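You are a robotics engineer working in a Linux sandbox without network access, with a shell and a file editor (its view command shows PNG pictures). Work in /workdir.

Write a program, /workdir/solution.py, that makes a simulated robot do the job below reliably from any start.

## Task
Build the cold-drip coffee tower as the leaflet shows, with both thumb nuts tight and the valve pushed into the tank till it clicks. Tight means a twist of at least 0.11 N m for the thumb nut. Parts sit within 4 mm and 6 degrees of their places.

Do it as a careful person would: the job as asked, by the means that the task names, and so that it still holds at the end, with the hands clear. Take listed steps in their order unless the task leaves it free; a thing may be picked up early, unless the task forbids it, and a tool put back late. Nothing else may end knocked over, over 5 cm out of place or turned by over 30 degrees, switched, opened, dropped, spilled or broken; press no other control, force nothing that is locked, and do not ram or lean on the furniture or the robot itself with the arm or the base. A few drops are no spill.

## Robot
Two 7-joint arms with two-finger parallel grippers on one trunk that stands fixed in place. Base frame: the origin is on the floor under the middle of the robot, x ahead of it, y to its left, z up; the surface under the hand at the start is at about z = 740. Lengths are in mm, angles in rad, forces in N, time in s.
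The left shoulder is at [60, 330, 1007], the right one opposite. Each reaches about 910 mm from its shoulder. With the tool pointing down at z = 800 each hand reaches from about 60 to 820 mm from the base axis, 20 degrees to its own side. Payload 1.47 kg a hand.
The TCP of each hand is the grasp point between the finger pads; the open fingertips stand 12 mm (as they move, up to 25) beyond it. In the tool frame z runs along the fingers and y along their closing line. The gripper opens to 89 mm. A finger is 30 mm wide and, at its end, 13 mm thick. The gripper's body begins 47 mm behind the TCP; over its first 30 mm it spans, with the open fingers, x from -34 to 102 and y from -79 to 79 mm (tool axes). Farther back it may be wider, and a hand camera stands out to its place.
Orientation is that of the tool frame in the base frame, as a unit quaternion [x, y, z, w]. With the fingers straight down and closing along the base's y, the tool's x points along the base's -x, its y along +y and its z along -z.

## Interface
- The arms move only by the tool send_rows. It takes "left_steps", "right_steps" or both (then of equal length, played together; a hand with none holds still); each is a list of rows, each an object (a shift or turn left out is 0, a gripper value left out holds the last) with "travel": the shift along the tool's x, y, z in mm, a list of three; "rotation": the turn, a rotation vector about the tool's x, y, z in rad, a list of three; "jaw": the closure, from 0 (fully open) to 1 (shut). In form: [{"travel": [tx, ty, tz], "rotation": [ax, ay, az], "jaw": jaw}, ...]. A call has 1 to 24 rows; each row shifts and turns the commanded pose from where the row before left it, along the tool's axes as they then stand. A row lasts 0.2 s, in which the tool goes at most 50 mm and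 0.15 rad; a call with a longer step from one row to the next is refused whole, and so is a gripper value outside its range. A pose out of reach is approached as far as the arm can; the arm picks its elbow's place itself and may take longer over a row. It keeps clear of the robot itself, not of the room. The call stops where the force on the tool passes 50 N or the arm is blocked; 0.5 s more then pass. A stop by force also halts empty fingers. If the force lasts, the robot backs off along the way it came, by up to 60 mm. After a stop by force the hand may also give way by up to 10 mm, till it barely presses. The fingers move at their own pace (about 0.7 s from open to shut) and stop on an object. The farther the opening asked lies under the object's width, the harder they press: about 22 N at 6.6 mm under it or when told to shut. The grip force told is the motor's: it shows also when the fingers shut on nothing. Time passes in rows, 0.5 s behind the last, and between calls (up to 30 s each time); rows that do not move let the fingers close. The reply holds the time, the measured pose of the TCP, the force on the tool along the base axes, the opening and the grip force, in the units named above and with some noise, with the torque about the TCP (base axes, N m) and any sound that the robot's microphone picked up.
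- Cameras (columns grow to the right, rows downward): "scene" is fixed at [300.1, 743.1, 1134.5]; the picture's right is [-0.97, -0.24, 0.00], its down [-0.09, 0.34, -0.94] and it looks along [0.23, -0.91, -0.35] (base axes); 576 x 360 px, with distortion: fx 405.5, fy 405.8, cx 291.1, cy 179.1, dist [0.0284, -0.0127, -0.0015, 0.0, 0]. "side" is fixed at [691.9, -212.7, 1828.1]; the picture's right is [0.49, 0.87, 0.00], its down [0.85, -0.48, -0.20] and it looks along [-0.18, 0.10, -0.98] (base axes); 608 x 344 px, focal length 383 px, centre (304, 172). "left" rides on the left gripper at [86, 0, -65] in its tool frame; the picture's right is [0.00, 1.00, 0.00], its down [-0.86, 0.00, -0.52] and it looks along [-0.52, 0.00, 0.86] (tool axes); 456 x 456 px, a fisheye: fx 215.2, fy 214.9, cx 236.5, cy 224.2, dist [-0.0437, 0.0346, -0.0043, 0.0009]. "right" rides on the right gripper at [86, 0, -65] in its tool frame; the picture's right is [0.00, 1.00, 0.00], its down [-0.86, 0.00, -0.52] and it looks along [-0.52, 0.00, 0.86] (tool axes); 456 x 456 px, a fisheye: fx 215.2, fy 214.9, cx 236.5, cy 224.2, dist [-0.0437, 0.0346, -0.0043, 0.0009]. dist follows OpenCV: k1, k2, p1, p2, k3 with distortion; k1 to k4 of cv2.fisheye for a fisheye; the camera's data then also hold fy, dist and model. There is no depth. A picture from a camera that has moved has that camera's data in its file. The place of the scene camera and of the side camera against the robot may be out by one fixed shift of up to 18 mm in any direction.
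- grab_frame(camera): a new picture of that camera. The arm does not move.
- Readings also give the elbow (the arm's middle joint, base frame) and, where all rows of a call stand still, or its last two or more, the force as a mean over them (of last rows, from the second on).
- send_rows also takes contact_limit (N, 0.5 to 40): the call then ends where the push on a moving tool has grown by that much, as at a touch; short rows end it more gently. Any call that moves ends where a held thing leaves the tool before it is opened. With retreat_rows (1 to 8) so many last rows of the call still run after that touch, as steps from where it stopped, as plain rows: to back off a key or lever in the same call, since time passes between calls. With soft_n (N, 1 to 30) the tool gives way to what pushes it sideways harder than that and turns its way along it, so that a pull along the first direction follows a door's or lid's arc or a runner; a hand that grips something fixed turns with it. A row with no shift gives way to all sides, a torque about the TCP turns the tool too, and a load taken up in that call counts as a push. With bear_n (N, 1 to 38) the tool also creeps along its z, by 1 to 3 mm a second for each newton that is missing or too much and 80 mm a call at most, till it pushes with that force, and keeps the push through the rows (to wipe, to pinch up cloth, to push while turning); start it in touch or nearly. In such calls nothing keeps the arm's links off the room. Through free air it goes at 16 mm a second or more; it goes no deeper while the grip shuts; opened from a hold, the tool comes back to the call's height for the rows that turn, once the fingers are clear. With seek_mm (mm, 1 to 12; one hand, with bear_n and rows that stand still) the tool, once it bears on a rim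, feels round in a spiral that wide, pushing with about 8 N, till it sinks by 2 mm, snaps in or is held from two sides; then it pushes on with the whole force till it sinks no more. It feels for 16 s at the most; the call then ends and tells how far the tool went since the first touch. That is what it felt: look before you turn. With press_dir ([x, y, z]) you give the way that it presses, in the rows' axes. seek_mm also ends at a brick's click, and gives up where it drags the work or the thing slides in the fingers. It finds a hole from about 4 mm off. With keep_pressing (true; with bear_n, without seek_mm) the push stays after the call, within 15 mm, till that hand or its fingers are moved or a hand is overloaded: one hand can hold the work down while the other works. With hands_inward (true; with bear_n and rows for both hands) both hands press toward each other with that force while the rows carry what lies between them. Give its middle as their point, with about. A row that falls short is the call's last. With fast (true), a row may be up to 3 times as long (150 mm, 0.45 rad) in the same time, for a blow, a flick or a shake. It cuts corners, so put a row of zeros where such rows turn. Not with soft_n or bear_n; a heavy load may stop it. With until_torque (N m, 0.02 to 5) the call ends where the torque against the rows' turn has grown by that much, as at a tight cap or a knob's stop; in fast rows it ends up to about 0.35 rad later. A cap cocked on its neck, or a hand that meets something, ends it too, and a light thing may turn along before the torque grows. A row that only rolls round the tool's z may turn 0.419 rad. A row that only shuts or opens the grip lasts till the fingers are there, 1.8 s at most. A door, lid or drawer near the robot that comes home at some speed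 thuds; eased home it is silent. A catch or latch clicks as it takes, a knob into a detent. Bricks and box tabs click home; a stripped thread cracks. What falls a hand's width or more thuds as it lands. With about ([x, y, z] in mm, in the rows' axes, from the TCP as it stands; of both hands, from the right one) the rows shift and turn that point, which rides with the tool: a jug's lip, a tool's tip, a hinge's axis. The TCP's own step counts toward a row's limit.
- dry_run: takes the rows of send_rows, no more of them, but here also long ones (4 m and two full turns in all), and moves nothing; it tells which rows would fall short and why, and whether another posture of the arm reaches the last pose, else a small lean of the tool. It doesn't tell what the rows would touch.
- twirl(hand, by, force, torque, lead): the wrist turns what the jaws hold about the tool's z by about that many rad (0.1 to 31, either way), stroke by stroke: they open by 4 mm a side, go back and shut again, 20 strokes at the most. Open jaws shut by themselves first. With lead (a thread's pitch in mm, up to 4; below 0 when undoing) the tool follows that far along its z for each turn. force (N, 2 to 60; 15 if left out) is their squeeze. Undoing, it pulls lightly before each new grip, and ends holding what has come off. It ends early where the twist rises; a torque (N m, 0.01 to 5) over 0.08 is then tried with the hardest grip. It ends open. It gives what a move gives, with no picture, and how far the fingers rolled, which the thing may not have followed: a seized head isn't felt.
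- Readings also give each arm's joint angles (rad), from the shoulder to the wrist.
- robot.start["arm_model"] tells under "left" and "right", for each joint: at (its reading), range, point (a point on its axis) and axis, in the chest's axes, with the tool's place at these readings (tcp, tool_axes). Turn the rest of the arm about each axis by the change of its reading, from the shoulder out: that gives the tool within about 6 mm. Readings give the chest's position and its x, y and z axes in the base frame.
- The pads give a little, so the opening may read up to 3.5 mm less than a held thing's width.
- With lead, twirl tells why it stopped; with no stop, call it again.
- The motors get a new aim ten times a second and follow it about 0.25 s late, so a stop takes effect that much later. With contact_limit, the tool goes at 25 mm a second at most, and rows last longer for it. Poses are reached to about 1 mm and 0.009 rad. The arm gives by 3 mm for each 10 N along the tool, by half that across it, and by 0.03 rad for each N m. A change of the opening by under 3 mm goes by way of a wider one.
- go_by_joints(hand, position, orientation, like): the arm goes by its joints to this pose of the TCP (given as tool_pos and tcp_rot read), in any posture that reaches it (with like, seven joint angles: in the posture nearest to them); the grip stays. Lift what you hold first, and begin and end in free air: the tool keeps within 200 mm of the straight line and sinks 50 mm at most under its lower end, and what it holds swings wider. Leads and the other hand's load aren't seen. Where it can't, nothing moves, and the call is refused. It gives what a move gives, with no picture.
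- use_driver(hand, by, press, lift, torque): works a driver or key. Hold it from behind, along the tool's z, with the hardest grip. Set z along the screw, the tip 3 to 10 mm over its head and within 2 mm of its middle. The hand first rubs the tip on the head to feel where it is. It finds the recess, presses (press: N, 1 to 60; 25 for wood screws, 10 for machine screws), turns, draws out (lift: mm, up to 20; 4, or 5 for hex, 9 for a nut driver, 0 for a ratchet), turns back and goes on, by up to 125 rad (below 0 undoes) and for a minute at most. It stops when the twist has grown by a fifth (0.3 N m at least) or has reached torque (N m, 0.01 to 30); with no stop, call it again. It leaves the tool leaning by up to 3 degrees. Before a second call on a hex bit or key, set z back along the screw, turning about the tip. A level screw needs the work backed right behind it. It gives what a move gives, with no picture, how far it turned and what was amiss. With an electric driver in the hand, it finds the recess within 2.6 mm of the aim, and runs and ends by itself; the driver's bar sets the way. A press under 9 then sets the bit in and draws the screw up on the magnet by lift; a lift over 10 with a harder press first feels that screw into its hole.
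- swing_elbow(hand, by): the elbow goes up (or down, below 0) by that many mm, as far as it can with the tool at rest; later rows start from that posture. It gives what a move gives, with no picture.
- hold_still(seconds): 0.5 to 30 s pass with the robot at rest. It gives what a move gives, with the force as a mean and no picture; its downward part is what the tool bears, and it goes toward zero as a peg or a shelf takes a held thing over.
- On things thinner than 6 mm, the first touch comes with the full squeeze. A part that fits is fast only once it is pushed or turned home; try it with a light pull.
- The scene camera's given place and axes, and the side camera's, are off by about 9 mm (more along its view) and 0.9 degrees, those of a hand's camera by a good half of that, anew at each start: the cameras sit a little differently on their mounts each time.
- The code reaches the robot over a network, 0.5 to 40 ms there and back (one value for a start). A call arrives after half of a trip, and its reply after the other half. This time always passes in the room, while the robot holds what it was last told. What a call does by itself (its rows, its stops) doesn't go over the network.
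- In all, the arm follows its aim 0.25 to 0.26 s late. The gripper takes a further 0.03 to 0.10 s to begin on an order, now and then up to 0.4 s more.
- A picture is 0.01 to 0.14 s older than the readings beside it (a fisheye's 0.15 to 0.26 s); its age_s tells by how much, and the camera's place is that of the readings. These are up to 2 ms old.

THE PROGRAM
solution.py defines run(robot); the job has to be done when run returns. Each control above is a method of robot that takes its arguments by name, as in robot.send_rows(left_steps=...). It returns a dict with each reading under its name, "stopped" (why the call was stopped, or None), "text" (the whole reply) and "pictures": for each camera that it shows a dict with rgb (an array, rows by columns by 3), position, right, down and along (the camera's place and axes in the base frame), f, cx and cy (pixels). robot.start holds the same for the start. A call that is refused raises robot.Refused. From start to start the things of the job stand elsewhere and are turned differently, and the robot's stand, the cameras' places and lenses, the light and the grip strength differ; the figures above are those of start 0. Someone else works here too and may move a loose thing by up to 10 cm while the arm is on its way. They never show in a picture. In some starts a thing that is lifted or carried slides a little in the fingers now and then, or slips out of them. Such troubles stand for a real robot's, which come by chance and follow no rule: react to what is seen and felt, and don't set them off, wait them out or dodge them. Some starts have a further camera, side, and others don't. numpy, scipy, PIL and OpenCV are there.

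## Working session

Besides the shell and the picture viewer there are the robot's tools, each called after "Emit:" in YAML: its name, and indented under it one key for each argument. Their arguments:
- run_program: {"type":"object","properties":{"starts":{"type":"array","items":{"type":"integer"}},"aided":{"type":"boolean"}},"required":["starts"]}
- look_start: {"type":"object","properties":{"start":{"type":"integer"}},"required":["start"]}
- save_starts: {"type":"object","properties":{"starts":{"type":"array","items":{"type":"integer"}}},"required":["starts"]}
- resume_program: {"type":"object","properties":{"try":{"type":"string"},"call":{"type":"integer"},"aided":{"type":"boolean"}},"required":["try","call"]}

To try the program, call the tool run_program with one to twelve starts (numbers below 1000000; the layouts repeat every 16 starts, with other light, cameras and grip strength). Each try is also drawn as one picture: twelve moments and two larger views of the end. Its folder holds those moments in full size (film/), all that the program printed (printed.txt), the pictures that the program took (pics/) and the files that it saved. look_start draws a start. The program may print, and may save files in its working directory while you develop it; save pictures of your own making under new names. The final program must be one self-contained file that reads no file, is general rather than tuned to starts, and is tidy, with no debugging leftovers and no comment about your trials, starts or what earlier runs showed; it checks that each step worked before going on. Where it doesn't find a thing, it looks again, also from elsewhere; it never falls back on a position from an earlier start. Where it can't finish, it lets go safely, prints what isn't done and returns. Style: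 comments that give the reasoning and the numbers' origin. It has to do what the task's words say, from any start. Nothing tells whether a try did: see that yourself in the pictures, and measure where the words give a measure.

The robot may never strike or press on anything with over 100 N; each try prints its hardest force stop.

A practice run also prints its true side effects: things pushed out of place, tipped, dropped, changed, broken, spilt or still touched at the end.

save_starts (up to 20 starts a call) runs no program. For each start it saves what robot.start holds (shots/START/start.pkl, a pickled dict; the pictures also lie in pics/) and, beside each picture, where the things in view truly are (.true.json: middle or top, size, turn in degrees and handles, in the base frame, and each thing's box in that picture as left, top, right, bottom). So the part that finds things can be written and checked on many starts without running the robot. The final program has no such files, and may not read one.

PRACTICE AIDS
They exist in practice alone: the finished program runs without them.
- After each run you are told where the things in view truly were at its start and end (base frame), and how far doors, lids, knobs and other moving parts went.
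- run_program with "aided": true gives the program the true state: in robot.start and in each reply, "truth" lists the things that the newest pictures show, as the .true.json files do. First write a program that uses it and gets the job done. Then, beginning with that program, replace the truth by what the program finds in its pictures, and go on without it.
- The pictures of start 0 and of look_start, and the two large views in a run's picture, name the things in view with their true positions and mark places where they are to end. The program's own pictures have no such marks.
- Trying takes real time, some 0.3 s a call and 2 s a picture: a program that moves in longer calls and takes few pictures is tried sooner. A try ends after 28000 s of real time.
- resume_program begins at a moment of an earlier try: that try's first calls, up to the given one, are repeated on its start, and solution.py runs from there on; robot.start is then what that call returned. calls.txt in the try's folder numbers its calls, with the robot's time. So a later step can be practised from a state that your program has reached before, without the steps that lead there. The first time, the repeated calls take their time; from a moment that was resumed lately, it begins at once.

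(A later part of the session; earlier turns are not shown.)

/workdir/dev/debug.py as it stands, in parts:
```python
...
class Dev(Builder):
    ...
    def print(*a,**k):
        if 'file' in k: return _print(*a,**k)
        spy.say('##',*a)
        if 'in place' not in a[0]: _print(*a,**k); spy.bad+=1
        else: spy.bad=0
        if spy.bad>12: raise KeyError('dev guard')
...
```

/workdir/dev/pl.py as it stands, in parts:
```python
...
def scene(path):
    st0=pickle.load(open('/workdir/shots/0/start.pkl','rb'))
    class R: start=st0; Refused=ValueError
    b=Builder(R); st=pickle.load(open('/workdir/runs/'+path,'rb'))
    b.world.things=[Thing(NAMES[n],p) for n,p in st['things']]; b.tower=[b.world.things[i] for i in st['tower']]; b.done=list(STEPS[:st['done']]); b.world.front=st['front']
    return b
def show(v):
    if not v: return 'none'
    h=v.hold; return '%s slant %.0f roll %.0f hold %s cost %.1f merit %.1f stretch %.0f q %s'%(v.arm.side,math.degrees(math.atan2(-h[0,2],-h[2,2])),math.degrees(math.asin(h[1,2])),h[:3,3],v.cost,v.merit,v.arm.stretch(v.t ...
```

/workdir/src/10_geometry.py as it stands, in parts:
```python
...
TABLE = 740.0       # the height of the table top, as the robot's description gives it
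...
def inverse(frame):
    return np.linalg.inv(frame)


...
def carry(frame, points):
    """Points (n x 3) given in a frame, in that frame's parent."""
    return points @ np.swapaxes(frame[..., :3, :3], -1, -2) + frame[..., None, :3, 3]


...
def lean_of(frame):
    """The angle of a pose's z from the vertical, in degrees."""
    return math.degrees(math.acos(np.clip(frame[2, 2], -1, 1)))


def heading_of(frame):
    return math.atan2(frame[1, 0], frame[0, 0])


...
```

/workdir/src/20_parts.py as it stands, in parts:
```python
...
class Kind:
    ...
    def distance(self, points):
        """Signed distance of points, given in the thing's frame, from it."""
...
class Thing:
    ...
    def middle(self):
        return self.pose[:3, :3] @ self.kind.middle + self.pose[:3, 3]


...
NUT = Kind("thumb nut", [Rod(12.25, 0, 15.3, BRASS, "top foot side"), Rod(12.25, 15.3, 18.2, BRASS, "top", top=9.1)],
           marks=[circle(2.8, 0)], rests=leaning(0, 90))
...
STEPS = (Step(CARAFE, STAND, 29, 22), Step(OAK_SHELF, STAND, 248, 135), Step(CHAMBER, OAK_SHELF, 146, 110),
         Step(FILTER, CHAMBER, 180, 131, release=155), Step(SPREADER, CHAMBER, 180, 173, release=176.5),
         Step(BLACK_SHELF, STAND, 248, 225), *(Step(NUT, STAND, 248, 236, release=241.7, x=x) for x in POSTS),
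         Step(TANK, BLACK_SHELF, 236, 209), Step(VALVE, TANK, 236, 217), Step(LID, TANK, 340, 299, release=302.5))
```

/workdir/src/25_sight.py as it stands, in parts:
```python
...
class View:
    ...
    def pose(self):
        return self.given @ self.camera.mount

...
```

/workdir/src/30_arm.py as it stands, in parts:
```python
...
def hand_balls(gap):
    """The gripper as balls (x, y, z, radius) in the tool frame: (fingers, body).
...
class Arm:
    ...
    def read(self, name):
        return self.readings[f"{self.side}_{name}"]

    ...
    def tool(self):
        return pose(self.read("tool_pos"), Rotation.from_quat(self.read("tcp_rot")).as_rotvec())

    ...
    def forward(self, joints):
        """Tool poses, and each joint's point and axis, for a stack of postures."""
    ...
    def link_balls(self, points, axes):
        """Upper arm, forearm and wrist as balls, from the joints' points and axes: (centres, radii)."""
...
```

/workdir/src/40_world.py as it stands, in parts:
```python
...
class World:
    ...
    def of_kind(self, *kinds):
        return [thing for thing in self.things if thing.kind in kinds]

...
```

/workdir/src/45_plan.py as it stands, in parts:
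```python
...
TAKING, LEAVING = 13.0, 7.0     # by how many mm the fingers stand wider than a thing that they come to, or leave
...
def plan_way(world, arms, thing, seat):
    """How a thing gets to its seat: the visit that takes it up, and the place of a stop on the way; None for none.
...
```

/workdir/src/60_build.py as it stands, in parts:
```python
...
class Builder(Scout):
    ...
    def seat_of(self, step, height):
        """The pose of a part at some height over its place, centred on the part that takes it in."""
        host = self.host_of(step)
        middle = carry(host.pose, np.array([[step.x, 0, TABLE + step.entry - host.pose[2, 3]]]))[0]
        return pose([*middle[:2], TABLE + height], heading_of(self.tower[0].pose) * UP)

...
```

```bash
cd /workdir; cat src/10_geometry.py src/20_parts.py; cat dev/debug.py; cat dev/pl.py; cat dev/mk.sh
```

```text
"""Builds the cold-drip coffee tower of the leaflet.

The hand cameras are calibrated from a ring of views, and every thing is found by matching a model of its shape to
the colours and edges in several pictures. The things then serve as obstacles for planning holds and ways. Each part
is looked at from close by before it is taken, its place in the fingers and the tower are measured again just above
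its seat, it is lowered by feel, and it is looked at once more when it sits. Whatever has been moved, has slipped or
sits badly is sought and taken again.

Lengths are in mm, forces in N, and angles in rad unless degrees are named.
"""
import copy
import functools
import itertools
import math
import re

import cv2
import numpy as np
from scipy.optimize import least_squares
from scipy.sparse.csgraph import dijkstra
from scipy.spatial.transform import Rotation

UP = np.array([0.0, 0.0, 1.0])
TABLE = 740.0       # the height of the table top, as the robot's description gives it


class Setback(Exception):
    """A step did not work out, but may at another try; the text says what was seen or felt."""


class Missing(Setback):
    """A thing is not to be seen anywhere on the table."""

    def __init__(self, kind):
        super().__init__(f"the {kind.name} is nowhere to be seen")


class Slip(Setback):
    """A load has left the fingers."""


# ------------------------------------------------------------------ geometry
# A pose is a 4 x 4 matrix in mm; most helpers also take stacks of them.

def unit(v):
    v = np.asarray(v, float)
    return v / (np.linalg.norm(v, axis=-1, keepdims=True) + 1e-12)


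def pose(position=(0, 0, 0), turn=(0, 0, 0)):
    """The pose with this position and rotation vector."""
    position, turn = np.broadcast_arrays(np.asarray(position, float), np.asarray(turn, float))
    out = np.zeros(position.shape[:-1] + (4, 4))
    out[..., :3, :3] = Rotation.from_rotvec(turn.reshape(-1, 3).copy()).as_matrix().reshape(out[..., :3, :3].shape)
    out[..., :3, 3] = position
    out[..., 3, 3] = 1.0
    return out


def spin(angle):
    """A turn about z."""
    return pose(turn=np.multiply.outer(angle, UP))


def pitch(angle):
    """A turn about y."""
    return pose(turn=np.multiply.outer(angle, [0.0, 1.0, 0.0]))


def inverse(frame):
    return np.linalg.inv(frame)


def shifted(frame, by):
    """The pose moved by a vector of the base frame."""
    out = np.array(frame)
    out[..., :3, 3] += by
    return out


def carry(frame, points):
    """Points (n x 3) given in a frame, in that frame's parent."""
    return points @ np.swapaxes(frame[..., :3, :3], -1, -2) + frame[..., None, :3, 3]


def turn_between(a, b):
    """The rotation vector, in base axes, that takes orientation a to b."""
    step = b[..., :3, :3] @ np.swapaxes(a[..., :3, :3], -1, -2)
    return Rotation.from_matrix(step.reshape(-1, 3, 3)).as_rotvec().reshape(step.shape[:-1])


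def along_axis(position, axis):
    """The pose whose z is the axis, reached from upright by the shortest turn."""
    axis = unit(axis)
    about = np.cross(UP, axis) + [1e-9, 0, 0]
    return pose(position, unit(about) * np.arccos(np.clip(axis[..., 2:], -1, 1)))


def lean_of(frame):
    """The angle of a pose's z from the vertical, in degrees."""
    return math.degrees(math.acos(np.clip(frame[2, 2], -1, 1)))


def heading_of(frame):
    return math.atan2(frame[1, 0], frame[0, 0])


def apart(a, b):
    return float(np.linalg.norm(a[:3, 3] - b[:3, 3]))


def sweep(a, b):
    """About how far the hand's outermost point, 110 mm from the TCP, goes between two poses."""
    cosine = (np.sum(a[..., :3, :3] * b[..., :3, :3], (-1, -2)) - 1) / 2
    return np.linalg.norm((a - b)[..., :3, 3], axis=-1) + 110 * np.arccos(np.clip(cosine, -1, 1))


def steps_between(a, b, step):
    """Poses on the straight way from a to b, at most step mm and 0.12 rad apart; a is left out."""
    shift, turn = (b - a)[:3, 3], a[:3, :3].T @ turn_between(a, b)
    count = max(1, math.ceil(np.linalg.norm(shift) / step), math.ceil(np.linalg.norm(turn) / 0.12))
    return [shifted(a @ pose(turn=turn * i / count), shift * i / count) for i in range(1, count + 1)]


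# ------------------------------------------------------------------ shapes

# What a surface looks like; each is one bit in a picture's colour map. Glass has no colour.
GLASS, BRASS, WOOD, RED, DARK, SLATE, PALE, PAPER = 0, 1, 2, 4, 8, 16, 32, 64


def circle(radius, z, count=None):
    """Points on a level circle, each with its tangent: n x 6."""
    count = count or 8 + 2 * int(radius / 4)
    angles = (np.arange(count) + 0.5) * 2 * math.pi / count
    cos, sin = np.cos(angles), np.sin(angles)
    return np.c_[radius * cos, radius * sin, np.full(count, z), -sin, cos, np.zeros(count)]


class Rod:
    """An upright cylinder, tube (with bore) or cone (with top, its upper radius).

    shows names those of its edges that stand out in pictures: foot, side, top and bore.
    """

    def __init__(self, radius, low, high, colour, shows="", bore=0.0, top=None, x=0.0, y=0.0):
        top = radius if top is None else top
        self.colour, self.bore, self.core = colour, bore, min(radius, top)
        self.centre = np.array([x, y, (low + high) / 2])
        self.half = np.array([max(radius, top)] * 2 + [(high - low) / 2])
        shift, slope = np.array([x, y, 0.0]), (top - radius) / (high - low)
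        rings = {"foot": (radius, low), "top": (top, high), "bore": (bore, high)}
        self.edges = [circle(*rings[name]) + np.r_[shift, 0, 0, 0] for name in rings if name in shows]
        count = 2 + min(4, int((high - low) / 10))
        heights = low + (np.arange(count) + 0.5) / count * (high - low)
        self.sides = [(x, y, z, radius + slope * (z - low), slope, side)
                      for z in heights for side in (-1, 1) if "side" in shows]
        # Spots on the surface, each with its normal; faces under 5 mm wide blur into their neighbours.
        around = circle(1, 0, 10)[:, :3]
        spots = [np.c_[around * (radius + top) / 2 + self.centre, around]] * (high - low > 5)
        spots += [np.c_[around * (end + bore) / 2 + shift + z * UP, 0 * around + up * UP]
                  for end, z, up in ((top, high, 1), (radius, low, -1)) if end - bore > 3]
        self.spots = np.vstack(spots)
        self.skin = shift + np.vstack([circle(radius + slope * (z - low), z, 12 if top > 8 else 4)[:, :3]
                                       for z in np.linspace(low, high, 2 + int((high - low) / 20))] + [low * UP])

    def sideways(self, points):
        return np.hypot(points[..., 0], points[..., 1]) - self.half[0]

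    def crossing(self, points, rays, enter, leave):
        """Whether rays meet the wall between two of their parameters."""
        x, y, dx, dy = points[..., 0], points[..., 1], rays[..., 0], rays[..., 1]
        nearest = np.clip(-(x * dx + y * dy) / (dx * dx + dy * dy), enter, leave)
        near, first, last = ((x + t * dx) ** 2 + (y + t * dy) ** 2 for t in (nearest, enter, leave))
        return (near < (self.core - 0.5) ** 2) & (np.maximum(first, last) > (self.bore + 0.5) ** 2)


class Slab:
    """A box; shows names the edges that stand out in pictures: foot and top.

    Where its edges are rounded off, the top ones show lower by bevel.
    """

    def __init__(self, length, width, low, high, colour, shows="", bevel=0.0, x=0.0, y=0.0):
        self.colour, self.sides = colour, []
        self.centre = np.array([x, y, (low + high) / 2])
        self.half = np.array([length, width, high - low]) / 2
        counts = [2 + int(math.sqrt(size) / 1.6) for size in (length, width)]
        xs, ys = ((np.arange(n) + 0.5) / n * 2 - 1 for n in counts)
        rim = np.array([(u, side, 1, 1, 0, 0) for u in xs for side in (-1, 1)]
                       + [(side, v, 1, 0, 1, 0) for v in ys for side in (-1, 1)])
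        self.edges = [rim * [length / 2, width / 2, z, 1, 1, 1] + [x, y, 0, 0, 0, 0]
                      for name, z in (("foot", low), ("top", high - bevel)) if name in shows]
        self.spots = np.array([(*self.centre + self.half * (u, v, 1), *UP) for u in xs for v in ys[[0, -1]]])
        self.skin = self.centre + self.half * np.array(
            [(u, v, w) for u in np.linspace(-1, 1, 9) for v in (-1, 0, 1) for w in (-1, 1)])

    def sideways(self, points):
        x, y = (np.abs(points[..., i]) - self.half[i] for i in (0, 1))
        return np.hypot(np.maximum(x, 0), np.maximum(y, 0)) + np.minimum(np.maximum(x, y), 0)

    def crossing(self, points, rays, enter, leave):
        for axis in (0, 1):
            enter, leave = clip_rays(points[..., axis], rays[..., axis], self.half[axis], enter, leave)
        return enter < leave


def clip_rays(start, rate, half, enter, leave):
    """Narrows the rays' parameters to a layer; 0.5 mm of skin is spared, so a face doesn't hide itself."""
    middle, reach = -start / rate, float(half - 0.5) / np.abs(rate)
    return np.maximum(enter, middle - reach), np.minimum(leave, middle + reach)


def resting(*ways):
    """Ways to lie, each (degrees from upright, height over the table), as the spots that at_rest takes."""
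    return np.array([(0, 0, 0, height, math.radians(lean), 0) for lean, height in ways])


class Kind:
    """A kind of thing, built of solids around its own z, with z = 0 at its foot.

    The first solid, the key, gives the thing away in pictures, where at least the share tinge of it
    shows its colour; waist numbers the solid that is gripped. rests lists the ways in which the thing
    can lie. marks are further edges on it.
    """

    def __init__(self, name, solids, rests=((0, 0),), marks=(), waist=0, tinge=0.55, round_=True):
        self.name, self.solids, self.tinge, self.round = name, solids, tinge, round_
        self.rests = resting(*rests)
        self.edges = np.vstack([edge for solid in solids for edge in solid.edges] + list(marks))
        self.sides = np.array([side for solid in solids for side in solid.sides]).reshape(-1, 6)
        self.skin = np.vstack([solid.skin for solid in solids])
        self.middle = (self.skin.min(0) + self.skin.max(0)) / 2
        self.size = np.linalg.norm(self.skin - self.middle, axis=1).max()
        self.key, self.waist = solids[0], solids[waist]
        self.width = 2 * self.waist.half[1]
        coloured = [solid for solid in solids if solid.colour == self.key.colour] if round_ else [self.key]
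        self.spots = np.vstack([solid.spots for solid in coloured])

    def distance(self, points):
        """Signed distance of points, given in the thing's frame, from it."""
        best = np.inf
        for solid in self.solids:
            local = points - solid.centre
            side, end = solid.sideways(local), np.abs(local[..., 2]) - solid.half[2]
            outside = np.hypot(np.maximum(side, 0), np.maximum(end, 0))
            best = np.minimum(best, outside + np.minimum(np.maximum(side, end), 0))
        return best

    def hides(self, points, eye):
        """Whether the thing stands between points and an eye, all given in its frame."""
        points = points.astype(np.float32)
        rays, hidden = (eye + 1e-3 - points).astype(np.float32), np.zeros(points.shape[:-1], bool)
        for solid in self.solids:
            if solid.colour != GLASS:
                local = points - solid.centre.astype(np.float32)
                enter, leave = clip_rays(local[..., 2], rays[..., 2], solid.half[2], 0.0, 1.0)
                hidden |= (enter < leave) & solid.crossing(local, rays, enter, leave)
        return hidden

    def outline(self, eyes):
        """Edge points and their tangents (n x k x 6) as eyes (n x 1 x 3) in the thing's frame see them."""
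        x, y, z, radius, slope, side = self.sides.T
        dx, dy = eyes[..., 0] - x, eyes[..., 1] - y
        # A cone's side turns out of sight where its normal is square to the line of sight.
        cosine = (radius + slope * (eyes[..., 2] - z)) / np.hypot(dx, dy)
        angle = np.arctan2(dy, dx) + side * np.arccos(np.clip(cosine, -1, 1))
        cos, sin = np.cos(angle), np.sin(angle)
        sides = np.stack([x + radius * cos, y + radius * sin, z + 0 * cos, slope * cos, slope * sin, 1 + 0 * cos], -1)
        fixed = np.broadcast_to(self.edges, (len(eyes),) + self.edges.shape)
        return np.hstack([fixed, sides]), np.hstack([np.ones(fixed.shape[:2], bool), np.abs(cosine) < 0.9])

    def balls(self, frame):
        return np.c_[carry(frame, self.skin), np.zeros(len(self.skin))]


class Thing:
    """A thing of some kind, at the pose where it was last seen."""

    def __init__(self, kind, frame):
        self.kind, self.pose = kind, frame

    @property
    def middle(self):
        return self.pose[:3, :3] @ self.kind.middle + self.pose[:3, 3]


# ------------------------------------------------------------------ the things
# All sizes are in mm, measured on the parts in close pictures.

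POSTS = (-66.0, 66.0)       # the stand's two rods, along its x
RISERS = (15.0, 110.0)      # the two pairs of blocks on which the shelves lie, along their board's x


def leaning(*angles):
    return [(angle, 0) for angle in angles]


def shelf(name, colour, hole):
    holes = [circle(20.5, 11)] + [circle(hole, 11) + [x, 0, 0, 0, 0, 0] for x in POSTS]
    rests = (0, 20), (0, 8), (0, 0)     # on its risers, on a board or on the table
    return Kind(name, [Slab(168, 58, 0, 11, colour, "top foot")], rests, marks=holes, round_=False)


def board(name, fittings):
    return Kind(name, [Slab(320, 240, 0, 8, SLATE, "top", bevel=1.3)] + fittings, round_=False)


STAND = Kind("stand", [Slab(174.2, 109.2, 0, 22, WOOD, "top foot", bevel=0.8),
                       Rod(34, 22, 28, BRASS, "top bore", bore=30)]
             + [Rod(radius, low, high, BRASS, "side", x=x) for x in POSTS
                for radius, low, high in ((7.25, 22, 135), (4.75, 135, 225), (2.5, 225, 248))],
             round_=False)
OAK_SHELF, BLACK_SHELF = shelf("oak shelf", WOOD, 5.75), shelf("black shelf", DARK, 3.75)
CARAFE = Kind("carafe", [Rod(28.3, 59, 69, WOOD, "top foot", bore=28), Rod(28, 0, 75, GLASS, "top foot side")],
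              rests=leaning(0, 90), waist=1)
CHAMBER = Kind("grounds chamber", [Rod(26, 36, 40, BRASS, "top foot bore", bore=20), Rod(3.3, 0, 9, GLASS),
                                   Rod(3.3, 9, 18, GLASS, top=20), Rod(20.1, 18, 70, GLASS, "top side")],
               rests=leaning(0, 48, 72, 102), waist=3)
FILTER = Kind("filter disc", [Rod(16, 0, 4, PALE, "top"), Rod(2.5, 4, 25, PALE, "side"),
                              Rod(5.8, 25, 38, PALE, "top side")], rests=leaning(0, 106), waist=2)
SPREADER = Kind("drip spreader", [Rod(21, 7, 17.3, PALE, "top foot side"), Rod(16, 0, 7, PALE, "foot")],
                marks=[circle(15, 17.3)], rests=leaning(0, 180))
NUT = Kind("thumb nut", [Rod(12.25, 0, 15.3, BRASS, "top foot side"), Rod(12.25, 15.3, 18.2, BRASS, "top", top=9.1)],
           marks=[circle(2.8, 0)], rests=leaning(0, 90))
TANK = Kind("water tank", [Rod(19.8, 15, 27.3, BRASS, "top bore side", bore=8), Rod(11, 7, 15, BRASS, top=19.8),
                           Rod(2, 0, 7, BRASS, top=4), Rod(29.3, 27.3, 97.3, GLASS, "top foot side")],
            rests=leaning(0, 51, 90), waist=3, tinge=0.12)
VALVE = Kind("drip valve", [Rod(5.8, 103.5, 122.4, RED, "top foot side"), Rod(2.9, 15, 103.5, BRASS, "side"),
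                            Rod(3.5, 4.5, 15, DARK, "top foot side"), Rod(1, 0, 4.5, DARK, top=3.5)],
             rests=leaning(0, 89))
LID = Kind("tank lid", [Rod(29, 7, 17.2, DARK, "foot side bore", bore=6.75), Rod(25, 0, 7, DARK, "foot")],
           marks=[circle(29, 15.5), circle(27.3, 17.2)], rests=leaning(0, 180))
SHELF_BOARD = board("shelf board", [Slab(50, 10, 8, 20, SLATE, x=x, y=y) for x in RISERS for y in (-42, 42)])
GLASS_BOARD = board("glassware board", [Rod(8.5, 8, 44, SLATE, "top side", x=60, y=-60),
                                        Rod(25, 8, 36, SLATE, "top bore", bore=20, x=110, y=48),
                                        Rod(25, 8, 44, SLATE, "top bore", bore=20, x=2, y=63)])
# The leaflet's frame lies in the sheet, at its lower edge; the dark picture "from above" gives it away.
LEAFLET = Kind("leaflet", [Slab(107.5, 68, -2, 1, DARK | WOOD, "top", x=120.5, y=49),
                           Slab(420, 306, -6, 0, PAPER, "top", y=153)], rests=((60, -3),), round_=False)
TRAY = Kind("scrap tray", [Slab(170, 140, 0, 30, RED, "top")], round_=False)
# The top of a rod's middle length as something to grip; it is made wider, to tell it from the stand as an obstacle.
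HANDLE = Kind("rod", [Rod(9, 0, 30, BRASS, "top")])
SPOT = Kind("spot", [Rod(3.5, 0, 4, GLASS, "top")])       # a point to put the shut fingers on
PLATFORMS, SHELVES = (SHELF_BOARD, GLASS_BOARD, STAND), (OAK_SHELF, BLACK_SHELF)
STEADY = *SHELVES, CARAFE, FILTER, SPREADER, NUT, LID       # these stand safely on their own feet


class Step:
    """A part, the part that takes it in, and where: x along the stand, heights of its foot over the table.

    At entry the foot first meets the tower and at seat it ends; at release, if given, the fingers let go.
    """

    def __init__(self, kind, host, entry, seat, release=None, x=0.0):
        self.kind, self.host, self.entry, self.seat, self.x = kind, host, entry, seat, x
        self.release = seat if release is None else release


# The leaflet's steps 2 to 11; step 1 is the stand itself. A nut is let go where its thread begins. The filter, the
# spreader and the lid drop the last of their way, since a rim is in the way of the fingertips.
STEPS = (Step(CARAFE, STAND, 29, 22), Step(OAK_SHELF, STAND, 248, 135), Step(CHAMBER, OAK_SHELF, 146, 110),
         Step(FILTER, CHAMBER, 180, 131, release=155), Step(SPREADER, CHAMBER, 180, 173, release=176.5),
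         Step(BLACK_SHELF, STAND, 248, 225), *(Step(NUT, STAND, 248, 236, release=241.7, x=x) for x in POSTS),
         Step(TANK, BLACK_SHELF, 236, 209), Step(VALVE, TANK, 236, 217), Step(LID, TANK, 340, 299, release=302.5))

# ======================= development only
import pickle,time,os,sys,traceback
np.set_printoptions(precision=1,suppress=True,linewidth=200)
cv2.setNumThreads(1); FORCE=RESUME[3] if RESUME and len(RESUME)>3 else None
NAMES={'drip stand':STAND,'small carafe':CARAFE,'oak shelf':OAK_SHELF,'grounds chamber':CHAMBER,'filter disc':FILTER,'drip spreader':SPREADER,'black shelf':BLACK_SHELF,'thumb nut':NUT,'water tank':TANK,'drip valve':VALVE,'tank lid':LID,'glassware board':GLASS_BOARD,'shelf board':SHELF_BOARD,'tower leaflet':LEAFLET,'scrap tray':TRAY}
KN={k:n for n,k in NAMES.items()}
class Spy:
    def __init__(s,r,n0=0): s.r=r; s.start=r.start; s.Refused=r.Refused; s.n=n0; s.truth=[]; s.t=0; s.bad=0; s.views=[]; s.out=open('log.txt','w')
    def __getattr__(s,name):
        def f(**k):
            rep=getattr(s.r,name)(**k); s.n+=1; s.t=rep.get('time_s',s.t)
            if rep.get('truth'): s.truth=rep['truth']
            if name=='grab_frame': s.pic=rep['pictures'][k['camera']]
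            for l in rep['text'].split('\n'):
                if l.startswith(('heard','fingers rolled')) or l.startswith('stopped') and 'contact_limit' not in k: s.say('   ',name,l[:150])
            if name=='go_by_joints': s.say('    adopt')
            return rep
        return f
    def say(s,*a): print('%d %.0f'%(s.n,s.t),*a,file=s.out,flush=True)
def terr(spy,kind,frame):
    c=[t for t in spy.truth if NAMES.get(t['name']) is kind]
    if not c: return '?'
    m=frame[:3,:3]@kind.middle+frame[:3,3]; t=min(c,key=lambda t:np.linalg.norm(m-t['centre']))
    s='err %s tilt %.0f/%d'%(m-t['centre'],lean_of(frame),t['tilt'])
    if not kind.round: s+=' yaw %.1f'%((math.degrees(heading_of(frame))-t['yaw']+45)%90-45)
    return s
def things_of(b): return [(KN.get(t.kind),t.pose) for t in b.world.things]
log=[]; _appraise=appraise
def appraise(*a,**k):
    r=_appraise(*a,**k); log.append(r); return r
class Dev(Builder):
    def dump(s,tag,views,**k):
        s.nd=getattr(s,'nd',0)+1
        pickle.dump(dict(tag=tag,views=[v.raw for v in views],things=things_of(s),tower=[s.world.things.index(t) for t in s.tower if t in s.world.things],**k),open('d%03d_%s.pkl'%(s.nd,tag),'wb'))
    def view(s,arm):
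        v=super().view(arm); p=dict(s.robot.pic); p['rgb']=cv2.imencode('.png',p['rgb'])[1]
        v.raw=dict(pic=p,tool=v.tool,gap=v.gap,side=arm.side,mount=v.camera.mount,white=v.camera.white,truth=s.robot.truth,load=arm.load and (KN[arm.load.kind],arm.grip))
        s.robot.views.append(v); return v
    def travel(s,arm,target,posture):
        try: super().travel(arm,target,posture)
        finally:
            if np.abs(arm.joints-posture)[3:].max()>.5 or sweep(arm.tool,target)>7: s.robot.say('    astray',arm.side,np.array2string(arm.joints,precision=2),np.array2string(posture,precision=2),'%.1f'%sweep(arm.tool,target))
    def survey(s):
        if RESUME: return
        super().survey(); s.dump('survey',s.robot.views); T={}
        for v in s.robot.views:
            for t in v.raw['truth']: T[t['name'],round(t['centre'][0]/8),round(t['centre'][1]/8)]=t
        s.robot.truth=list(T.values()); s.robot.views.clear()
        for t in s.world.things: s.robot.say('survey',t.kind.name,t.middle.round(),terr(s.robot,t.kind,t.pose))
    def confirm(s,thing,views):
        s.dump('confirm',views,i=s.world.things.index(thing)); log.clear(); r=super().confirm(thing,views)
        s.robot.say('  confirm',r,len(views),[(round(float(m),2),round(lean_of(x.pose))) for m,x in log[:8] if m],terr(s.robot,thing.kind,thing.pose)); return r
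    def strays(s,views):
        r=super().strays(views)
        for t in r: s.robot.say('  stray',t.kind.name,terr(s.robot,t.kind,t.pose))
        return r
    def find_again(s,thing,views=()):
        s.robot.views.clear(); old=things_of(s); i=s.world.things.index(thing)
        try: super().find_again(thing,views)
        finally: s.dump('again',list(views)+s.robot.views,old=old,i=i)
        s.robot.say('  found again',thing.kind.name,thing.middle.round(),terr(s.robot,thing.kind,thing.pose))
    def check_grip(s,arm,views):
        s.dump('grip',views); g=arm.grip; super().check_grip(arm,views); k=arm.load.kind
        m=lambda G:G[:3,:3]@k.middle+G[:3,3]
        s.robot.say('  grip change',m(arm.grip)-m(g),np.degrees(turn_between(g,arm.grip)),'c %.2f'%certainty(Thing(k,arm.grip),[v.from_hand() for v in views],[]),terr(s.robot,k,arm.tool@arm.grip),'| prior',terr(s.robot,k,arm.tool@g))
    def check_tower(s,arm,views,host,tower=None):
        s.dump('tower',views,i=s.world.things.index(host)); n=s.robot.n; r=super().check_tower(arm,views,host,tower)
        s.robot.say('  tower',r,len(views),'RING' if s.robot.n>n else '','c %.2f'%max(certainty(t,views,s.world.things,False) for t in s.tower),terr(s.robot,STAND,s.tower[0].pose),'| host',terr(s.robot,host.kind,host.pose)); return r
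    def grasp(s,v,part):
        h=v.hold; s.robot.say('  grasp',v.arm.side,'slant %.0f'%math.degrees(math.atan2(-h[0,2],-h[2,2])),'roll %.0f'%math.degrees(math.asin(h[1,2])),'hold',h[:3,3],'cost %.1f'%v.cost,v.arm.joints)
        super().grasp(v,part); s.robot.say('  held gap',v.arm.gap)
    def set_down(s,arm,places):
        s.robot.say('  set down',places[0][:3,3]); super().set_down(arm,places)
    def let_go(s,v):
        s.robot.say('  let go: off plan',(v.arm.tool-v.tool)[:3,3],'pokes',getattr(v.arm,'pokes',[])); v.arm.pokes=[]; super().let_go(v)
    def feel_grip(s,v,step):
        g=v.arm.grip; super().feel_grip(v,step); s.robot.say('  felt grip',(v.arm.grip-g)[:3,3],v.arm.pokes); v.arm.pokes=[]
    def check_seat(s,arm,step,part,height):
        s.marks=[]; s.robot.views.clear()
        try: super().check_seat(arm,step,part,height)
        finally: s.robot.say('  seat','c %.2f'%certainty(part,s.robot.views[:3],s.world.things,False),terr(s.robot,part.kind,part.pose),'z %.1f'%(part.pose[2,3]-TABLE),'cpu %.0f'%time.process_time())
    def tighten(s,step,nut):
        s.checkpoint('tighten')
        try: super().tighten(step,nut)
        finally: s.robot.say('  nut',terr(s.robot,NUT,nut.pose),'z %.1f'%(nut.pose[2,3]-TABLE))
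    def checkpoint(s,name):
        s.robot.say('==',name); s.robot.views.clear()
        pickle.dump(dict(things=things_of(s),tower=[s.world.things.index(t) for t in s.tower],done=len(s.done),front=s.world.front,parked=[a.side for a in s.parked],
            cams=[(s.cameras[a].mount,s.cameras[a].white) for a in s.arms]),open('state%d.pkl'%s.robot.n,'wb'))
    def bring_in_reach(s):
        s.checkpoint('reach'); super().bring_in_reach()
    def mount(s,step):
        s.checkpoint(step.kind.name)
        if FORCE and step.kind.name in FORCE and not getattr(s,'forced',None)==step:
            s.forced=step; p=[t for t in s.world.of_kind(step.kind) if t not in s.tower][0]; a=p.middle; s.drag(p); s.robot.say('dragged',a,p.middle)
        return super().mount(step)
_play=Arm.play
def play(s,poses,**o):
    r=_play(s,poses,**o)
    if not s.load and 'contact_limit' in o and r['stopped']: s.robot.say('  met',r['stopped'][:90],(s.tool-poses[-1])[:3,3],np.degrees(turn_between(poses[-1],s.tool)),'F',s.read('force'),s.read('torque'),'gap',s.gap,'way',len(poses))
    if s.load and 'contact_limit' in o: s.pokes=getattr(s,'pokes',[])+[round(float((s.tool@s.grip)[2,3]-TABLE),1)]
    return r
Arm.play=play
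_adopt=Arm.adopt
def adopt(s,joints):
    q=s.joints; T=s.forward(np.linspace(q,joints,21))[0]; d=(T-T[0])[:,:3,3]; _adopt(s,joints)
    s.robot.say('    swing',np.array2string(q,precision=2),np.array2string(joints,precision=2),'mid',d[10],'sweep %.0f'%sweep(T,T[0]).max(),'end',(s.tool-T[0])[:3,3],np.array2string(s.joints,precision=2))
Arm.adopt=adopt
_raise=Arm.raise_elbow
def raise_elbow(s,joints):
    q=s.joints; T=s.tool; e=s.read('elbow'); t=s.robot.t; _raise(s,joints)
    if s.robot.t>t: s.robot.say('    elbow',s.side,np.array2string(q,precision=2),np.array2string(joints,precision=2),'->',np.array2string(s.joints,precision=2),e[2],s.read('elbow')[2],'plan %.0f'%s.forward(joints[None])[1][0,3,2],'tool',(s.tool-T)[:3,3],'%.1f s'%(s.robot.t-t),'LOAD' if s.load else '')
Arm.raise_elbow=raise_elbow
_print=print
def run(robot):
    global print
    spy=Spy(robot,RESUME[1] if RESUME else 0); t0=time.time()
    def print(*a,**k):
        if 'file' in k: return _print(*a,**k)
        spy.say('##',*a)
        if 'in place' not in a[0]: _print(*a,**k); spy.bad+=1
        else: spy.bad=0
        if spy.bad>12: raise KeyError('dev guard')
    if RESUME:
        st0=pickle.load(open('/workdir/shots/0/start.pkl','rb')); rep=robot.hold_still(seconds=0.5); spy.start={'arm_model':st0['arm_model'],**robot.start,**rep}
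        spy.start['pictures']={c:robot.grab_frame(camera=c)['pictures'][c] for c in ('left','right')}; spy.n+=3
    b=Dev(spy)
    try:
        if RESUME:
            st=pickle.load(open('/workdir/runs/%s/state%d.pkl'%RESUME[:2],'rb'))
            b.world.things=[Thing(NAMES[n],p) for n,p in st['things']]; b.tower=[b.world.things[i] for i in st['tower']]; b.done=list(STEPS[:st['done']]); b.world.front=st['front']
            b.parked={a for a in b.arms if a.side in st['parked']}
            for a,(m,w) in zip(b.arms,st['cams']): b.cameras[a].mount,b.cameras[a].white=m,w
            for step in STEPS[st['done']:RESUME[2]]:
                if step in STEPS[:2]: b.persist(b.bring_in_reach)
                b.persist(b.carry_out,step)
                b.done.append(step)
        else: b.build()
    except (Setback,robot.Refused) as e: print('Giving up: %s'%e); spy.say(traceback.format_exc())
    except Exception: _print(traceback.format_exc()[-700:]); spy.say(traceback.format_exc()); return
    b.finish(); _print('sim %.0f real %.0f cpu %.0f'%(spy.t,time.time()-t0,time.process_time()))
"offline planning helpers"
exec(open("/workdir/dev/g6.py").read().rsplit("if __name__",1)[0])
def scene(path):
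    st0=pickle.load(open('/workdir/shots/0/start.pkl','rb'))
    class R: start=st0; Refused=ValueError
    b=Builder(R); st=pickle.load(open('/workdir/runs/'+path,'rb'))
    b.world.things=[Thing(NAMES[n],p) for n,p in st['things']]; b.tower=[b.world.things[i] for i in st['tower']]; b.done=list(STEPS[:st['done']]); b.world.front=st['front']
    return b
def show(v):
    if not v: return 'none'
    h=v.hold; return '%s slant %.0f roll %.0f hold %s cost %.1f merit %.1f stretch %.0f q %s'%(v.arm.side,math.degrees(math.atan2(-h[0,2],-h[2,2])),math.degrees(math.asin(h[1,2])),h[:3,3],v.cost,v.merit,v.arm.stretch(v.tool),v.loaded_posture)
# usage: mk.sh [final | "('run',call,laststep)"]
cd /workdir
if [ "$1" = final ]; then cat src/*.py > solution.py; else (cat src/*.py; echo "RESUME=${1:-None}"; cat dev/debug.py) > solution.py; fi
python -c "import ast;ast.parse(open('solution.py').read())" && wc -l solution.py
```

```bash
cd /workdir; ls runs/039_start139 runs/039_start141 | head -40; cat runs/039_start139/printed.txt; echo ----; cat runs/039_start141/printed.txt; ls /tmp/w141.pkl; cat dev/g6.py | head -30; cat dev/ed.py
```

```text
runs/039_start139:
calls.txt
film
film.png
pics
printed.txt
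solution.py
state1.pkl

runs/039_start141:
calls.txt
film
film.png
pics
printed.txt
solution.py
The carafe is in place.
The oak shelf is in place.
The grounds chamber is in place.
The filter disc is in place.
The drip spreader is in place.
The black shelf is in place.
The thumb nut is in place.
Setback: the thumb nut has left the fingers.
Looking for the thumb nut again.
Setback: the fingers met something on their way in.
Setback: the fingers met something on their way in.
Setback: the fingers met something on their way in.
Setback: the fingers met something on their way in.
Setback: the fingers met something on their way in.
Setback: the fingers met something on their way in.
Setback: the fingers met something on their way in.
Setback: the fingers met something on their way in.
Giving up: the same step has failed again and again.
Not done: thumb nut, water tank, drip valve, tank lid.
----
The carafe is in place.
The oak shelf is in place.
The grounds chamber is in place.
The filter disc is in place.
The drip spreader is in place.
Setback: the black shelf has left the fingers.
Looking for the black shelf again.
Looking for the black shelf again.
Setback: no arm could take the black shelf from where it seemed to lie to its place.
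Looking for the black shelf again.
Setback: no arm could take the black shelf from where it seemed to lie to its place.
Looking for the black shelf again.
Setback: no arm could take the black shelf from where it seemed to lie to its place.
Looking for the black shelf again.
Setback: no arm could take the black shelf from where it seemed to lie to its place.
Looking for the black shelf again.
Setback: no arm could take the black shelf from where it seemed to lie to its place.
Looking for the black shelf again.
Setback: no arm could take the black shelf from where it seemed to lie to its place.
Looking for the black shelf again.
Setback: no arm could take the black shelf from where it seemed to lie to its place.
Looking for the black shelf again.
Setback: no arm could take the black shelf from where it seemed to lie to its place.
Giving up: the same step has failed again and again.
Not done: black shelf, thumb nut, thumb nut, water tank, drip valve, tank lid.
/tmp/w141.pkl
exec(open("/workdir/dev/g1.py").read().rsplit("if __name__",1)[0])
def terr(th,views):
    c=[t for v in views for t in v.truth if NAMES.get(t['name']) is th.kind]
    if not c: return None,0
    t=min(c,key=lambda t:np.linalg.norm(th.middle-t['centre'])); return th.middle-t['centre'],t['tilt']
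if __name__=='__main__':
  R={}; n={}
  for f in sorted(f for p in sys.argv[1:] for f in glob.glob('/workdir/runs/%s/d*_confirm.pkl'%p)):
    d=pickle.load(open(f,'rb')); key=f[:-17],d['things'][d['i']][0]; n[key]=n.get(key,0)+1
    if n[key]>6: continue
    d,views,things=undump(f); th=things[d['i']]; e0,_=terr(th,views)
    if e0 is None: continue
    log.clear(); t0=time.time(); m,s=find_close(th,views,[t for t in things if t is not th]); e,tilt=terr(s,views); e=np.linalg.norm(e); a=abs(lean_of(s.pose)-tilt)
    there=np.linalg.norm(e0)<12
    if there and (e>1.8 or a>3 or m<.28) or not there and m>.2: print(f[14:33],th.kind.name,'there' if there else 'gone','m %.2f e %.1f tilt %.0f/%d'%(m,e,lean_of(s.pose),tilt),[(round(float(m),2),round(lean_of(x.pose))) for m,x in log])
    if there: R.setdefault(th.kind.name,[]).append((m,e,a,time.time()-t0))
  for k,r in R.items(): r=np.array(r); print('%-16s'%k,len(r),'m %.2f-%.2f e %.1f/%.1f t %.1f'%(r[:,0].min(),r[:,0].max(),r[:,1].mean(),r[:,1].max(),r[:,3].mean()))
import re
def sub(f,a,b,n=1):
    p='/workdir/'+(f if '/' in f else 'src/'+f); s=open(p).read()
    assert s.count(a)>=1,(f,a[:60])
    assert n!=1 or s.count(a)==1,('many',f,a[:60])
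    open(p,'w').write(s.replace(a,b))
def cut(f,a,b,new):
    "replaces from the start of a up to the start of b"
    p='/workdir/'+(f if '/' in f else 'src/'+f); s=open(p).read()
    i=s.index(a); j=s.index(b,i) if b else len(s)
    open(p,'w').write(s[:i]+new+s[j:])
```

```bash
cd /workdir; tail -60 runs/039_start139/calls.txt | cut -c1-220
```

```text
721 1516.5 s grab_frame
722 1519.3 s send_rows
723 1520.3 s hold_still
724 1520.3 s grab_frame
725 1523.2 s send_rows
726 1524.2 s hold_still
727 1524.2 s grab_frame
728 1554.7 s send_rows
729 1555.9 s swing_elbow
730 1560.9 s send_rows
731 1561.9 s hold_still
732 1562.0 s grab_frame
733 1565.1 s send_rows
734 1566.2 s hold_still
735 1566.2 s grab_frame
736 1569.8 s send_rows
737 1570.9 s hold_still
738 1570.9 s grab_frame
739 1573.7 s send_rows
740 1574.9 s send_rows
741 1576.8 s send_rows
742 1577.8 s send_rows
743 1578.9 s send_rows
744 1584.3 s send_rows
745 1587.6 s send_rows
746 1591.1 s send_rows
747 1592.2 s hold_still
748 1592.2 s grab_frame
749 1595.2 s send_rows
750 1596.2 s hold_still
751 1596.3 s grab_frame
752 1599.2 s send_rows
753 1600.2 s hold_still
754 1600.2 s grab_frame
755 1603.1 s send_rows
756 1604.1 s hold_still
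757 1604.1 s grab_frame
758 1607.0 s send_rows
759 1608.0 s hold_still
760 1608.0 s grab_frame
761 1610.8 s send_rows
762 1611.9 s hold_still
763 1611.9 s grab_frame
764 1642.9 s send_rows
765 1644.0 s swing_elbow
766 1649.9 s send_rows
767 1650.9 s hold_still
768 1650.9 s grab_frame
769 1654.3 s send_rows
770 1655.3 s hold_still
771 1655.3 s grab_frame
772 1659.0 s send_rows
773 1660.0 s hold_still
774 1660.0 s grab_frame
775 1663.1 s send_rows
776 1664.2 s send_rows
777 1666.4 s send_rows
778 1668.1 s send_rows
779 1669.6 s send_rows
780 1674.8 s send_rows
```

```bash
cd /workdir; export OMP_NUM_THREADS=1 OPENBLAS_NUM_THREADS=1; cat > /tmp/t139.py <<'E'
exec(open('/workdir/dev/pl.py').read())
b=scene('039_start139/state1.pkl')
for t in b.world.things: print(t.kind.name,t.middle.round(),round(lean_of(t.pose)),round(math.degrees(heading_of(t.pose))))
nut=[t for t in b.world.of_kind(NUT) if t not in b.tower][0]
step=STEPS[7]
for k in range(4):
    v,stop=plan_way(b.world,b.arms,nut,b.seat_of(step,step.release))
    print(show(v),stop is not None, v.tool[:3,3], v.tool[:3,2],v.tool[:3,0])
    f,body=hand_balls(NUT.width+TAKING)
    for back in (0,5,10,20,40):
        T=v.tool@pose([0,0,-back]); out=[]
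        for t in b.world.things:
            for nm,B in (('f',f),('b',body)):
                d=t.kind.distance(carry(inverse(t.pose)@T,B[:,:3]))-B[:,3]
                if d.min()<12: out.append((t.kind.name,nm,round(d.min(),1),B[d.argmin()].round().tolist()))
        print(back,'table %.1f'%(carry(T,np.vstack([f,body])[:,:3])[:,2]-np.vstack([f,body])[:,3]-TABLE).min(),out)
    C,r=v.arm.link_balls(*v.arm.forward(v.empty_posture[None])[1:])
    b.world.dead_ends.append(v.tool)
E
timeout 500 python /tmp/t139.py
```

```text
glassware board [ 625. -485.  762.] 0 0
shelf board [626.  46. 750.] 0 0
leaflet [ 896. -228.  872.] 60 -88
scrap tray [683. 355. 755.] 0 -179
stand [ 566. -225.  864.] 0 -83
carafe [ 566. -225.  800.] 0 -83
oak shelf [ 566. -225.  880.] 0 -83
grounds chamber [ 566. -225.  885.] 0 -83
filter disc [ 566. -225.  890.] 0 -83
drip spreader [ 566. -225.  922.] 0 -83
black shelf [ 566. -225.  970.] 0 -83
thumb nut [ 558. -159.  985.] 0 -83
water tank [ 703. -154.  789.] 0 0
tank lid [466. 100. 757.] 0 0
drip valve [ 685. -545.  809.] 0 0
thumb nut [ 558. -108.  753.] 89 117
left slant -60 roll 0 hold [-21.56   0.    19.95] cost 2.3 merit -1.2 stretch 596 q [ 0.43  0.81  0.16  0.86  0.45  1.56 -2.22] False [565.21 -97.8  774.45] [-0.33 -0.42 -0.84] [-0.84 -0.28  0.47]
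0 table 2.1 [('shelf board', 'f', np.float64(2.4), [-4.0, 26.0, 14.0, 6.0]), ('stand', 'f', np.float64(5.9), [-4.0, -26.0, 14.0, 6.0]), ('thumb nut', 'f', np.float64(6.5), [-4.0, 22.0, 21.0, 3.0])]
5 table 6.3 [('shelf board', 'f', np.float64(4.6), [-4.0, 26.0, 14.0, 6.0]), ('stand', 'f', np.float64(9.7), [-4.0, -26.0, 14.0, 6.0]), ('thumb nut', 'f', np.float64(7.2), [-4.0, 22.0, 21.0, 3.0])]
10 table 10.5 [('shelf board', 'f', np.float64(5.3), [-12.0, 22.0, 21.0, 3.0]), ('thumb nut', 'f', np.float64(8.6), [-4.0, 22.0, 21.0, 3.0])]
20 table 19.0 [('shelf board', 'f', np.float64(11.1), [-12.0, 22.0, 21.0, 3.0])]
40 table 35.8 []
left slant -60 roll 0 hold [-21.56   0.    19.95] cost 14.3 merit -13.2 stretch 596 q [ 0.43  0.81  0.16  0.86  0.45  1.56 -2.22] False [565.21 -97.8  774.45] [-0.33 -0.42 -0.84] [-0.84 -0.28  0.47]
0 table 2.1 [('shelf board', 'f', np.float64(2.4), [-4.0, 26.0, 14.0, 6.0]), ('stand', 'f', np.float64(5.9), [-4.0, -26.0, 14.0, 6.0]), ('thumb nut', 'f', np.float64(6.5), [-4.0, 22.0, 21.0, 3.0])]
5 table 6.3 [('shelf board', 'f', np.float64(4.6), [-4.0, 26.0, 14.0, 6.0]), ('stand', 'f', np.float64(9.7), [-4.0, -26.0, 14.0, 6.0]), ('thumb nut', 'f', np.float64(7.2), [-4.0, 22.0, 21.0, 3.0])]
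10 table 10.5 [('shelf board', 'f', np.float64(5.3), [-12.0, 22.0, 21.0, 3.0]), ('thumb nut', 'f', np.float64(8.6), [-4.0, 22.0, 21.0, 3.0])]
20 table 19.0 [('shelf board', 'f', np.float64(11.1), [-12.0, 22.0, 21.0, 3.0])]
40 table 35.8 []
left slant -60 roll 0 hold [-21.56   0.    19.95] cost 26.3 merit -25.2 stretch 596 q [ 0.43  0.81  0.16  0.86  0.45  1.56 -2.22] False [565.21 -97.8  774.45] [-0.33 -0.42 -0.84] [-0.84 -0.28  0.47]
0 table 2.1 [('shelf board', 'f', np.float64(2.4), [-4.0, 26.0, 14.0, 6.0]), ('stand', 'f', np.float64(5.9), [-4.0, -26.0, 14.0, 6.0]), ('thumb nut', 'f', np.float64(6.5), [-4.0, 22.0, 21.0, 3.0])]
5 table 6.3 [('shelf board', 'f', np.float64(4.6), [-4.0, 26.0, 14.0, 6.0]), ('stand', 'f', np.float64(9.7), [-4.0, -26.0, 14.0, 6.0]), ('thumb nut', 'f', np.float64(7.2), [-4.0, 22.0, 21.0, 3.0])]
10 table 10.5 [('shelf board', 'f', np.float64(5.3), [-12.0, 22.0, 21.0, 3.0]), ('thumb nut', 'f', np.float64(8.6), [-4.0, 22.0, 21.0, 3.0])]
20 table 19.0 [('shelf board', 'f', np.float64(11.1), [-12.0, 22.0, 21.0, 3.0])]
40 table 35.8 []
left slant -60 roll 0 hold [-21.56   0.    19.95] cost 38.3 merit -37.2 stretch 596 q [ 0.43  0.81  0.16  0.86  0.45  1.56 -2.22] False [565.21 -97.8  774.45] [-0.33 -0.42 -0.84] [-0.84 -0.28  0.47]
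0 table 2.1 [('shelf board', 'f', np.float64(2.4), [-4.0, 26.0, 14.0, 6.0]), ('stand', 'f', np.float64(5.9), [-4.0, -26.0, 14.0, 6.0]), ('thumb nut', 'f', np.float64(6.5), [-4.0, 22.0, 21.0, 3.0])]
5 table 6.3 [('shelf board', 'f', np.float64(4.6), [-4.0, 26.0, 14.0, 6.0]), ('stand', 'f', np.float64(9.7), [-4.0, -26.0, 14.0, 6.0]), ('thumb nut', 'f', np.float64(7.2), [-4.0, 22.0, 21.0, 3.0])]
10 table 10.5 [('shelf board', 'f', np.float64(5.3), [-12.0, 22.0, 21.0, 3.0]), ('thumb nut', 'f', np.float64(8.6), [-4.0, 22.0, 21.0, 3.0])]
20 table 19.0 [('shelf board', 'f', np.float64(11.1), [-12.0, 22.0, 21.0, 3.0])]
40 table 35.8 []
```

```bash
cd /workdir; ls runs/039_start139/film runs/039_start139/pics | tail -30; ls runs/039_start139/film
```

```text
776_right.json
776_right.png
779_right.json
779_right.png
782_right.json
782_right.png
788_left.json
788_left.png
791_left.json
791_left.png
794_left.json
794_left.png
804_right.json
804_right.png
807_right.json
807_right.png
810_right.json
810_right.png
813_right.json
813_right.png
816_right.json
816_right.png
819_right.json
819_right.png
825_left.json
825_left.png
828_left.json
828_left.png
831_left.json
831_left.png
00_0s.png
01_43s.png
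02_94s.png
03_143s.png
04_224s.png
05_310s.png
06_491s.png
07_688s.png
08_974s.png
09_1208s.png
10_1466s.png
11_1675s.png
```

```bash
cd /workdir; for r in 030 031 032 033 034 035 036 037 038 039; do for d in runs/${r}_*; do [ -f $d/printed.txt ] || continue; n=$(grep -c "met something" $d/printed.txt); m=$(grep -c "no arm could" $d/printed.txt); s=$(grep -c "left the fingers" $d/printed.txt); g=$(grep -c "Giving up" $d/printed.txt); [ $((n+m+s+g)) -gt 0 ] && echo "$(basename $d) met=$n noarm=$m slips=$s giveup=$g $(grep 'left the fingers' $d/printed.txt | sed 's/Setback: the //; s/ has left.*//' | tr '\n' ',')"; done; done; grep -h " met " runs/03*/log.txt | cut -c1-230 | head -30
```

```text
030_start65 met=0 noarm=0 slips=1 giveup=0 carafe,
030_start72 met=0 noarm=0 slips=3 giveup=0 grounds chamber,grounds chamber,tank lid,
030_start74 met=0 noarm=0 slips=0 giveup=1 
030_start77 met=0 noarm=0 slips=1 giveup=0 thumb nut,
031_start80 met=2 noarm=0 slips=1 giveup=0 water tank,
031_start84 met=0 noarm=0 slips=0 giveup=1 
031_start85 met=0 noarm=0 slips=1 giveup=0 thumb nut,
031_start86 met=0 noarm=0 slips=1 giveup=0 thumb nut,
031_start91 met=0 noarm=0 slips=0 giveup=1 
034_start103 met=0 noarm=0 slips=1 giveup=0 thumb nut,
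034_start106 met=0 noarm=0 slips=0 giveup=1 
034_start109 met=0 noarm=0 slips=1 giveup=0 thumb nut,
034_start97 met=0 noarm=0 slips=1 giveup=0 tank lid,
037_start105 met=0 noarm=0 slips=1 giveup=0 oak shelf,
037_start110 met=0 noarm=0 slips=1 giveup=0 tank lid,
037_start115 met=0 noarm=0 slips=0 giveup=1 
037_start125 met=0 noarm=0 slips=1 giveup=0 thumb nut,
038_start106 met=0 noarm=0 slips=1 giveup=0 tank lid,
038_start128 met=0 noarm=0 slips=1 giveup=0 filter disc,
038_start129 met=0 noarm=0 slips=1 giveup=0 thumb nut,
038_start130 met=1 noarm=0 slips=0 giveup=0 
038_start131 met=0 noarm=0 slips=1 giveup=0 thumb nut,
038_start132 met=0 noarm=0 slips=1 giveup=0 drip spreader,
038_start133 met=0 noarm=0 slips=1 giveup=0 carafe,
038_start135 met=0 noarm=0 slips=1 giveup=0 tank lid,
039_start139 met=8 noarm=0 slips=1 giveup=1 thumb nut,
039_start141 met=0 noarm=8 slips=1 giveup=1 black shelf,
039_start142 met=0 noarm=0 slips=2 giveup=0 thumb nut,thumb nut,
039_start143 met=0 noarm=0 slips=1 giveup=0 black shelf,
039_start144 met=0 noarm=0 slips=2 giveup=0 thumb nut,tank lid,
227 419   met stopped in row 9 (right hand): the force on the tool changed by as much as was asked; the  [  6.7 -25.8  20. ] [-0.1 -0.  -0.3] F [0.6, -0.2, 0.1] [0.01, 0.0, -0.06] gap 53.1 way 15
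227 419 ## Setback: the fingers met something on their way in.
260 477   met stopped in row 16 (right hand): the force on the tool changed by as much as was asked; the [ 1.4 -4.1  2.8] [-0.1  0.1  0.1] F [-0.9, 0.0, 0.1] [0.02, -0.03, 0.03] gap 53.0 way 16
260 477 ## Setback: the fingers met something on their way in.
280 465   met stopped in row 7 (right hand): the force on the tool changed by as much as was asked; the  [-0.1  0.3 10.6] [-0.   0.  -0.3] F [0.0, 0.9, 0.0] [-0.01, -0.01, 0.02] gap 55.1 way 8
280 465 ## Setback: the fingers met something on their way in.
```

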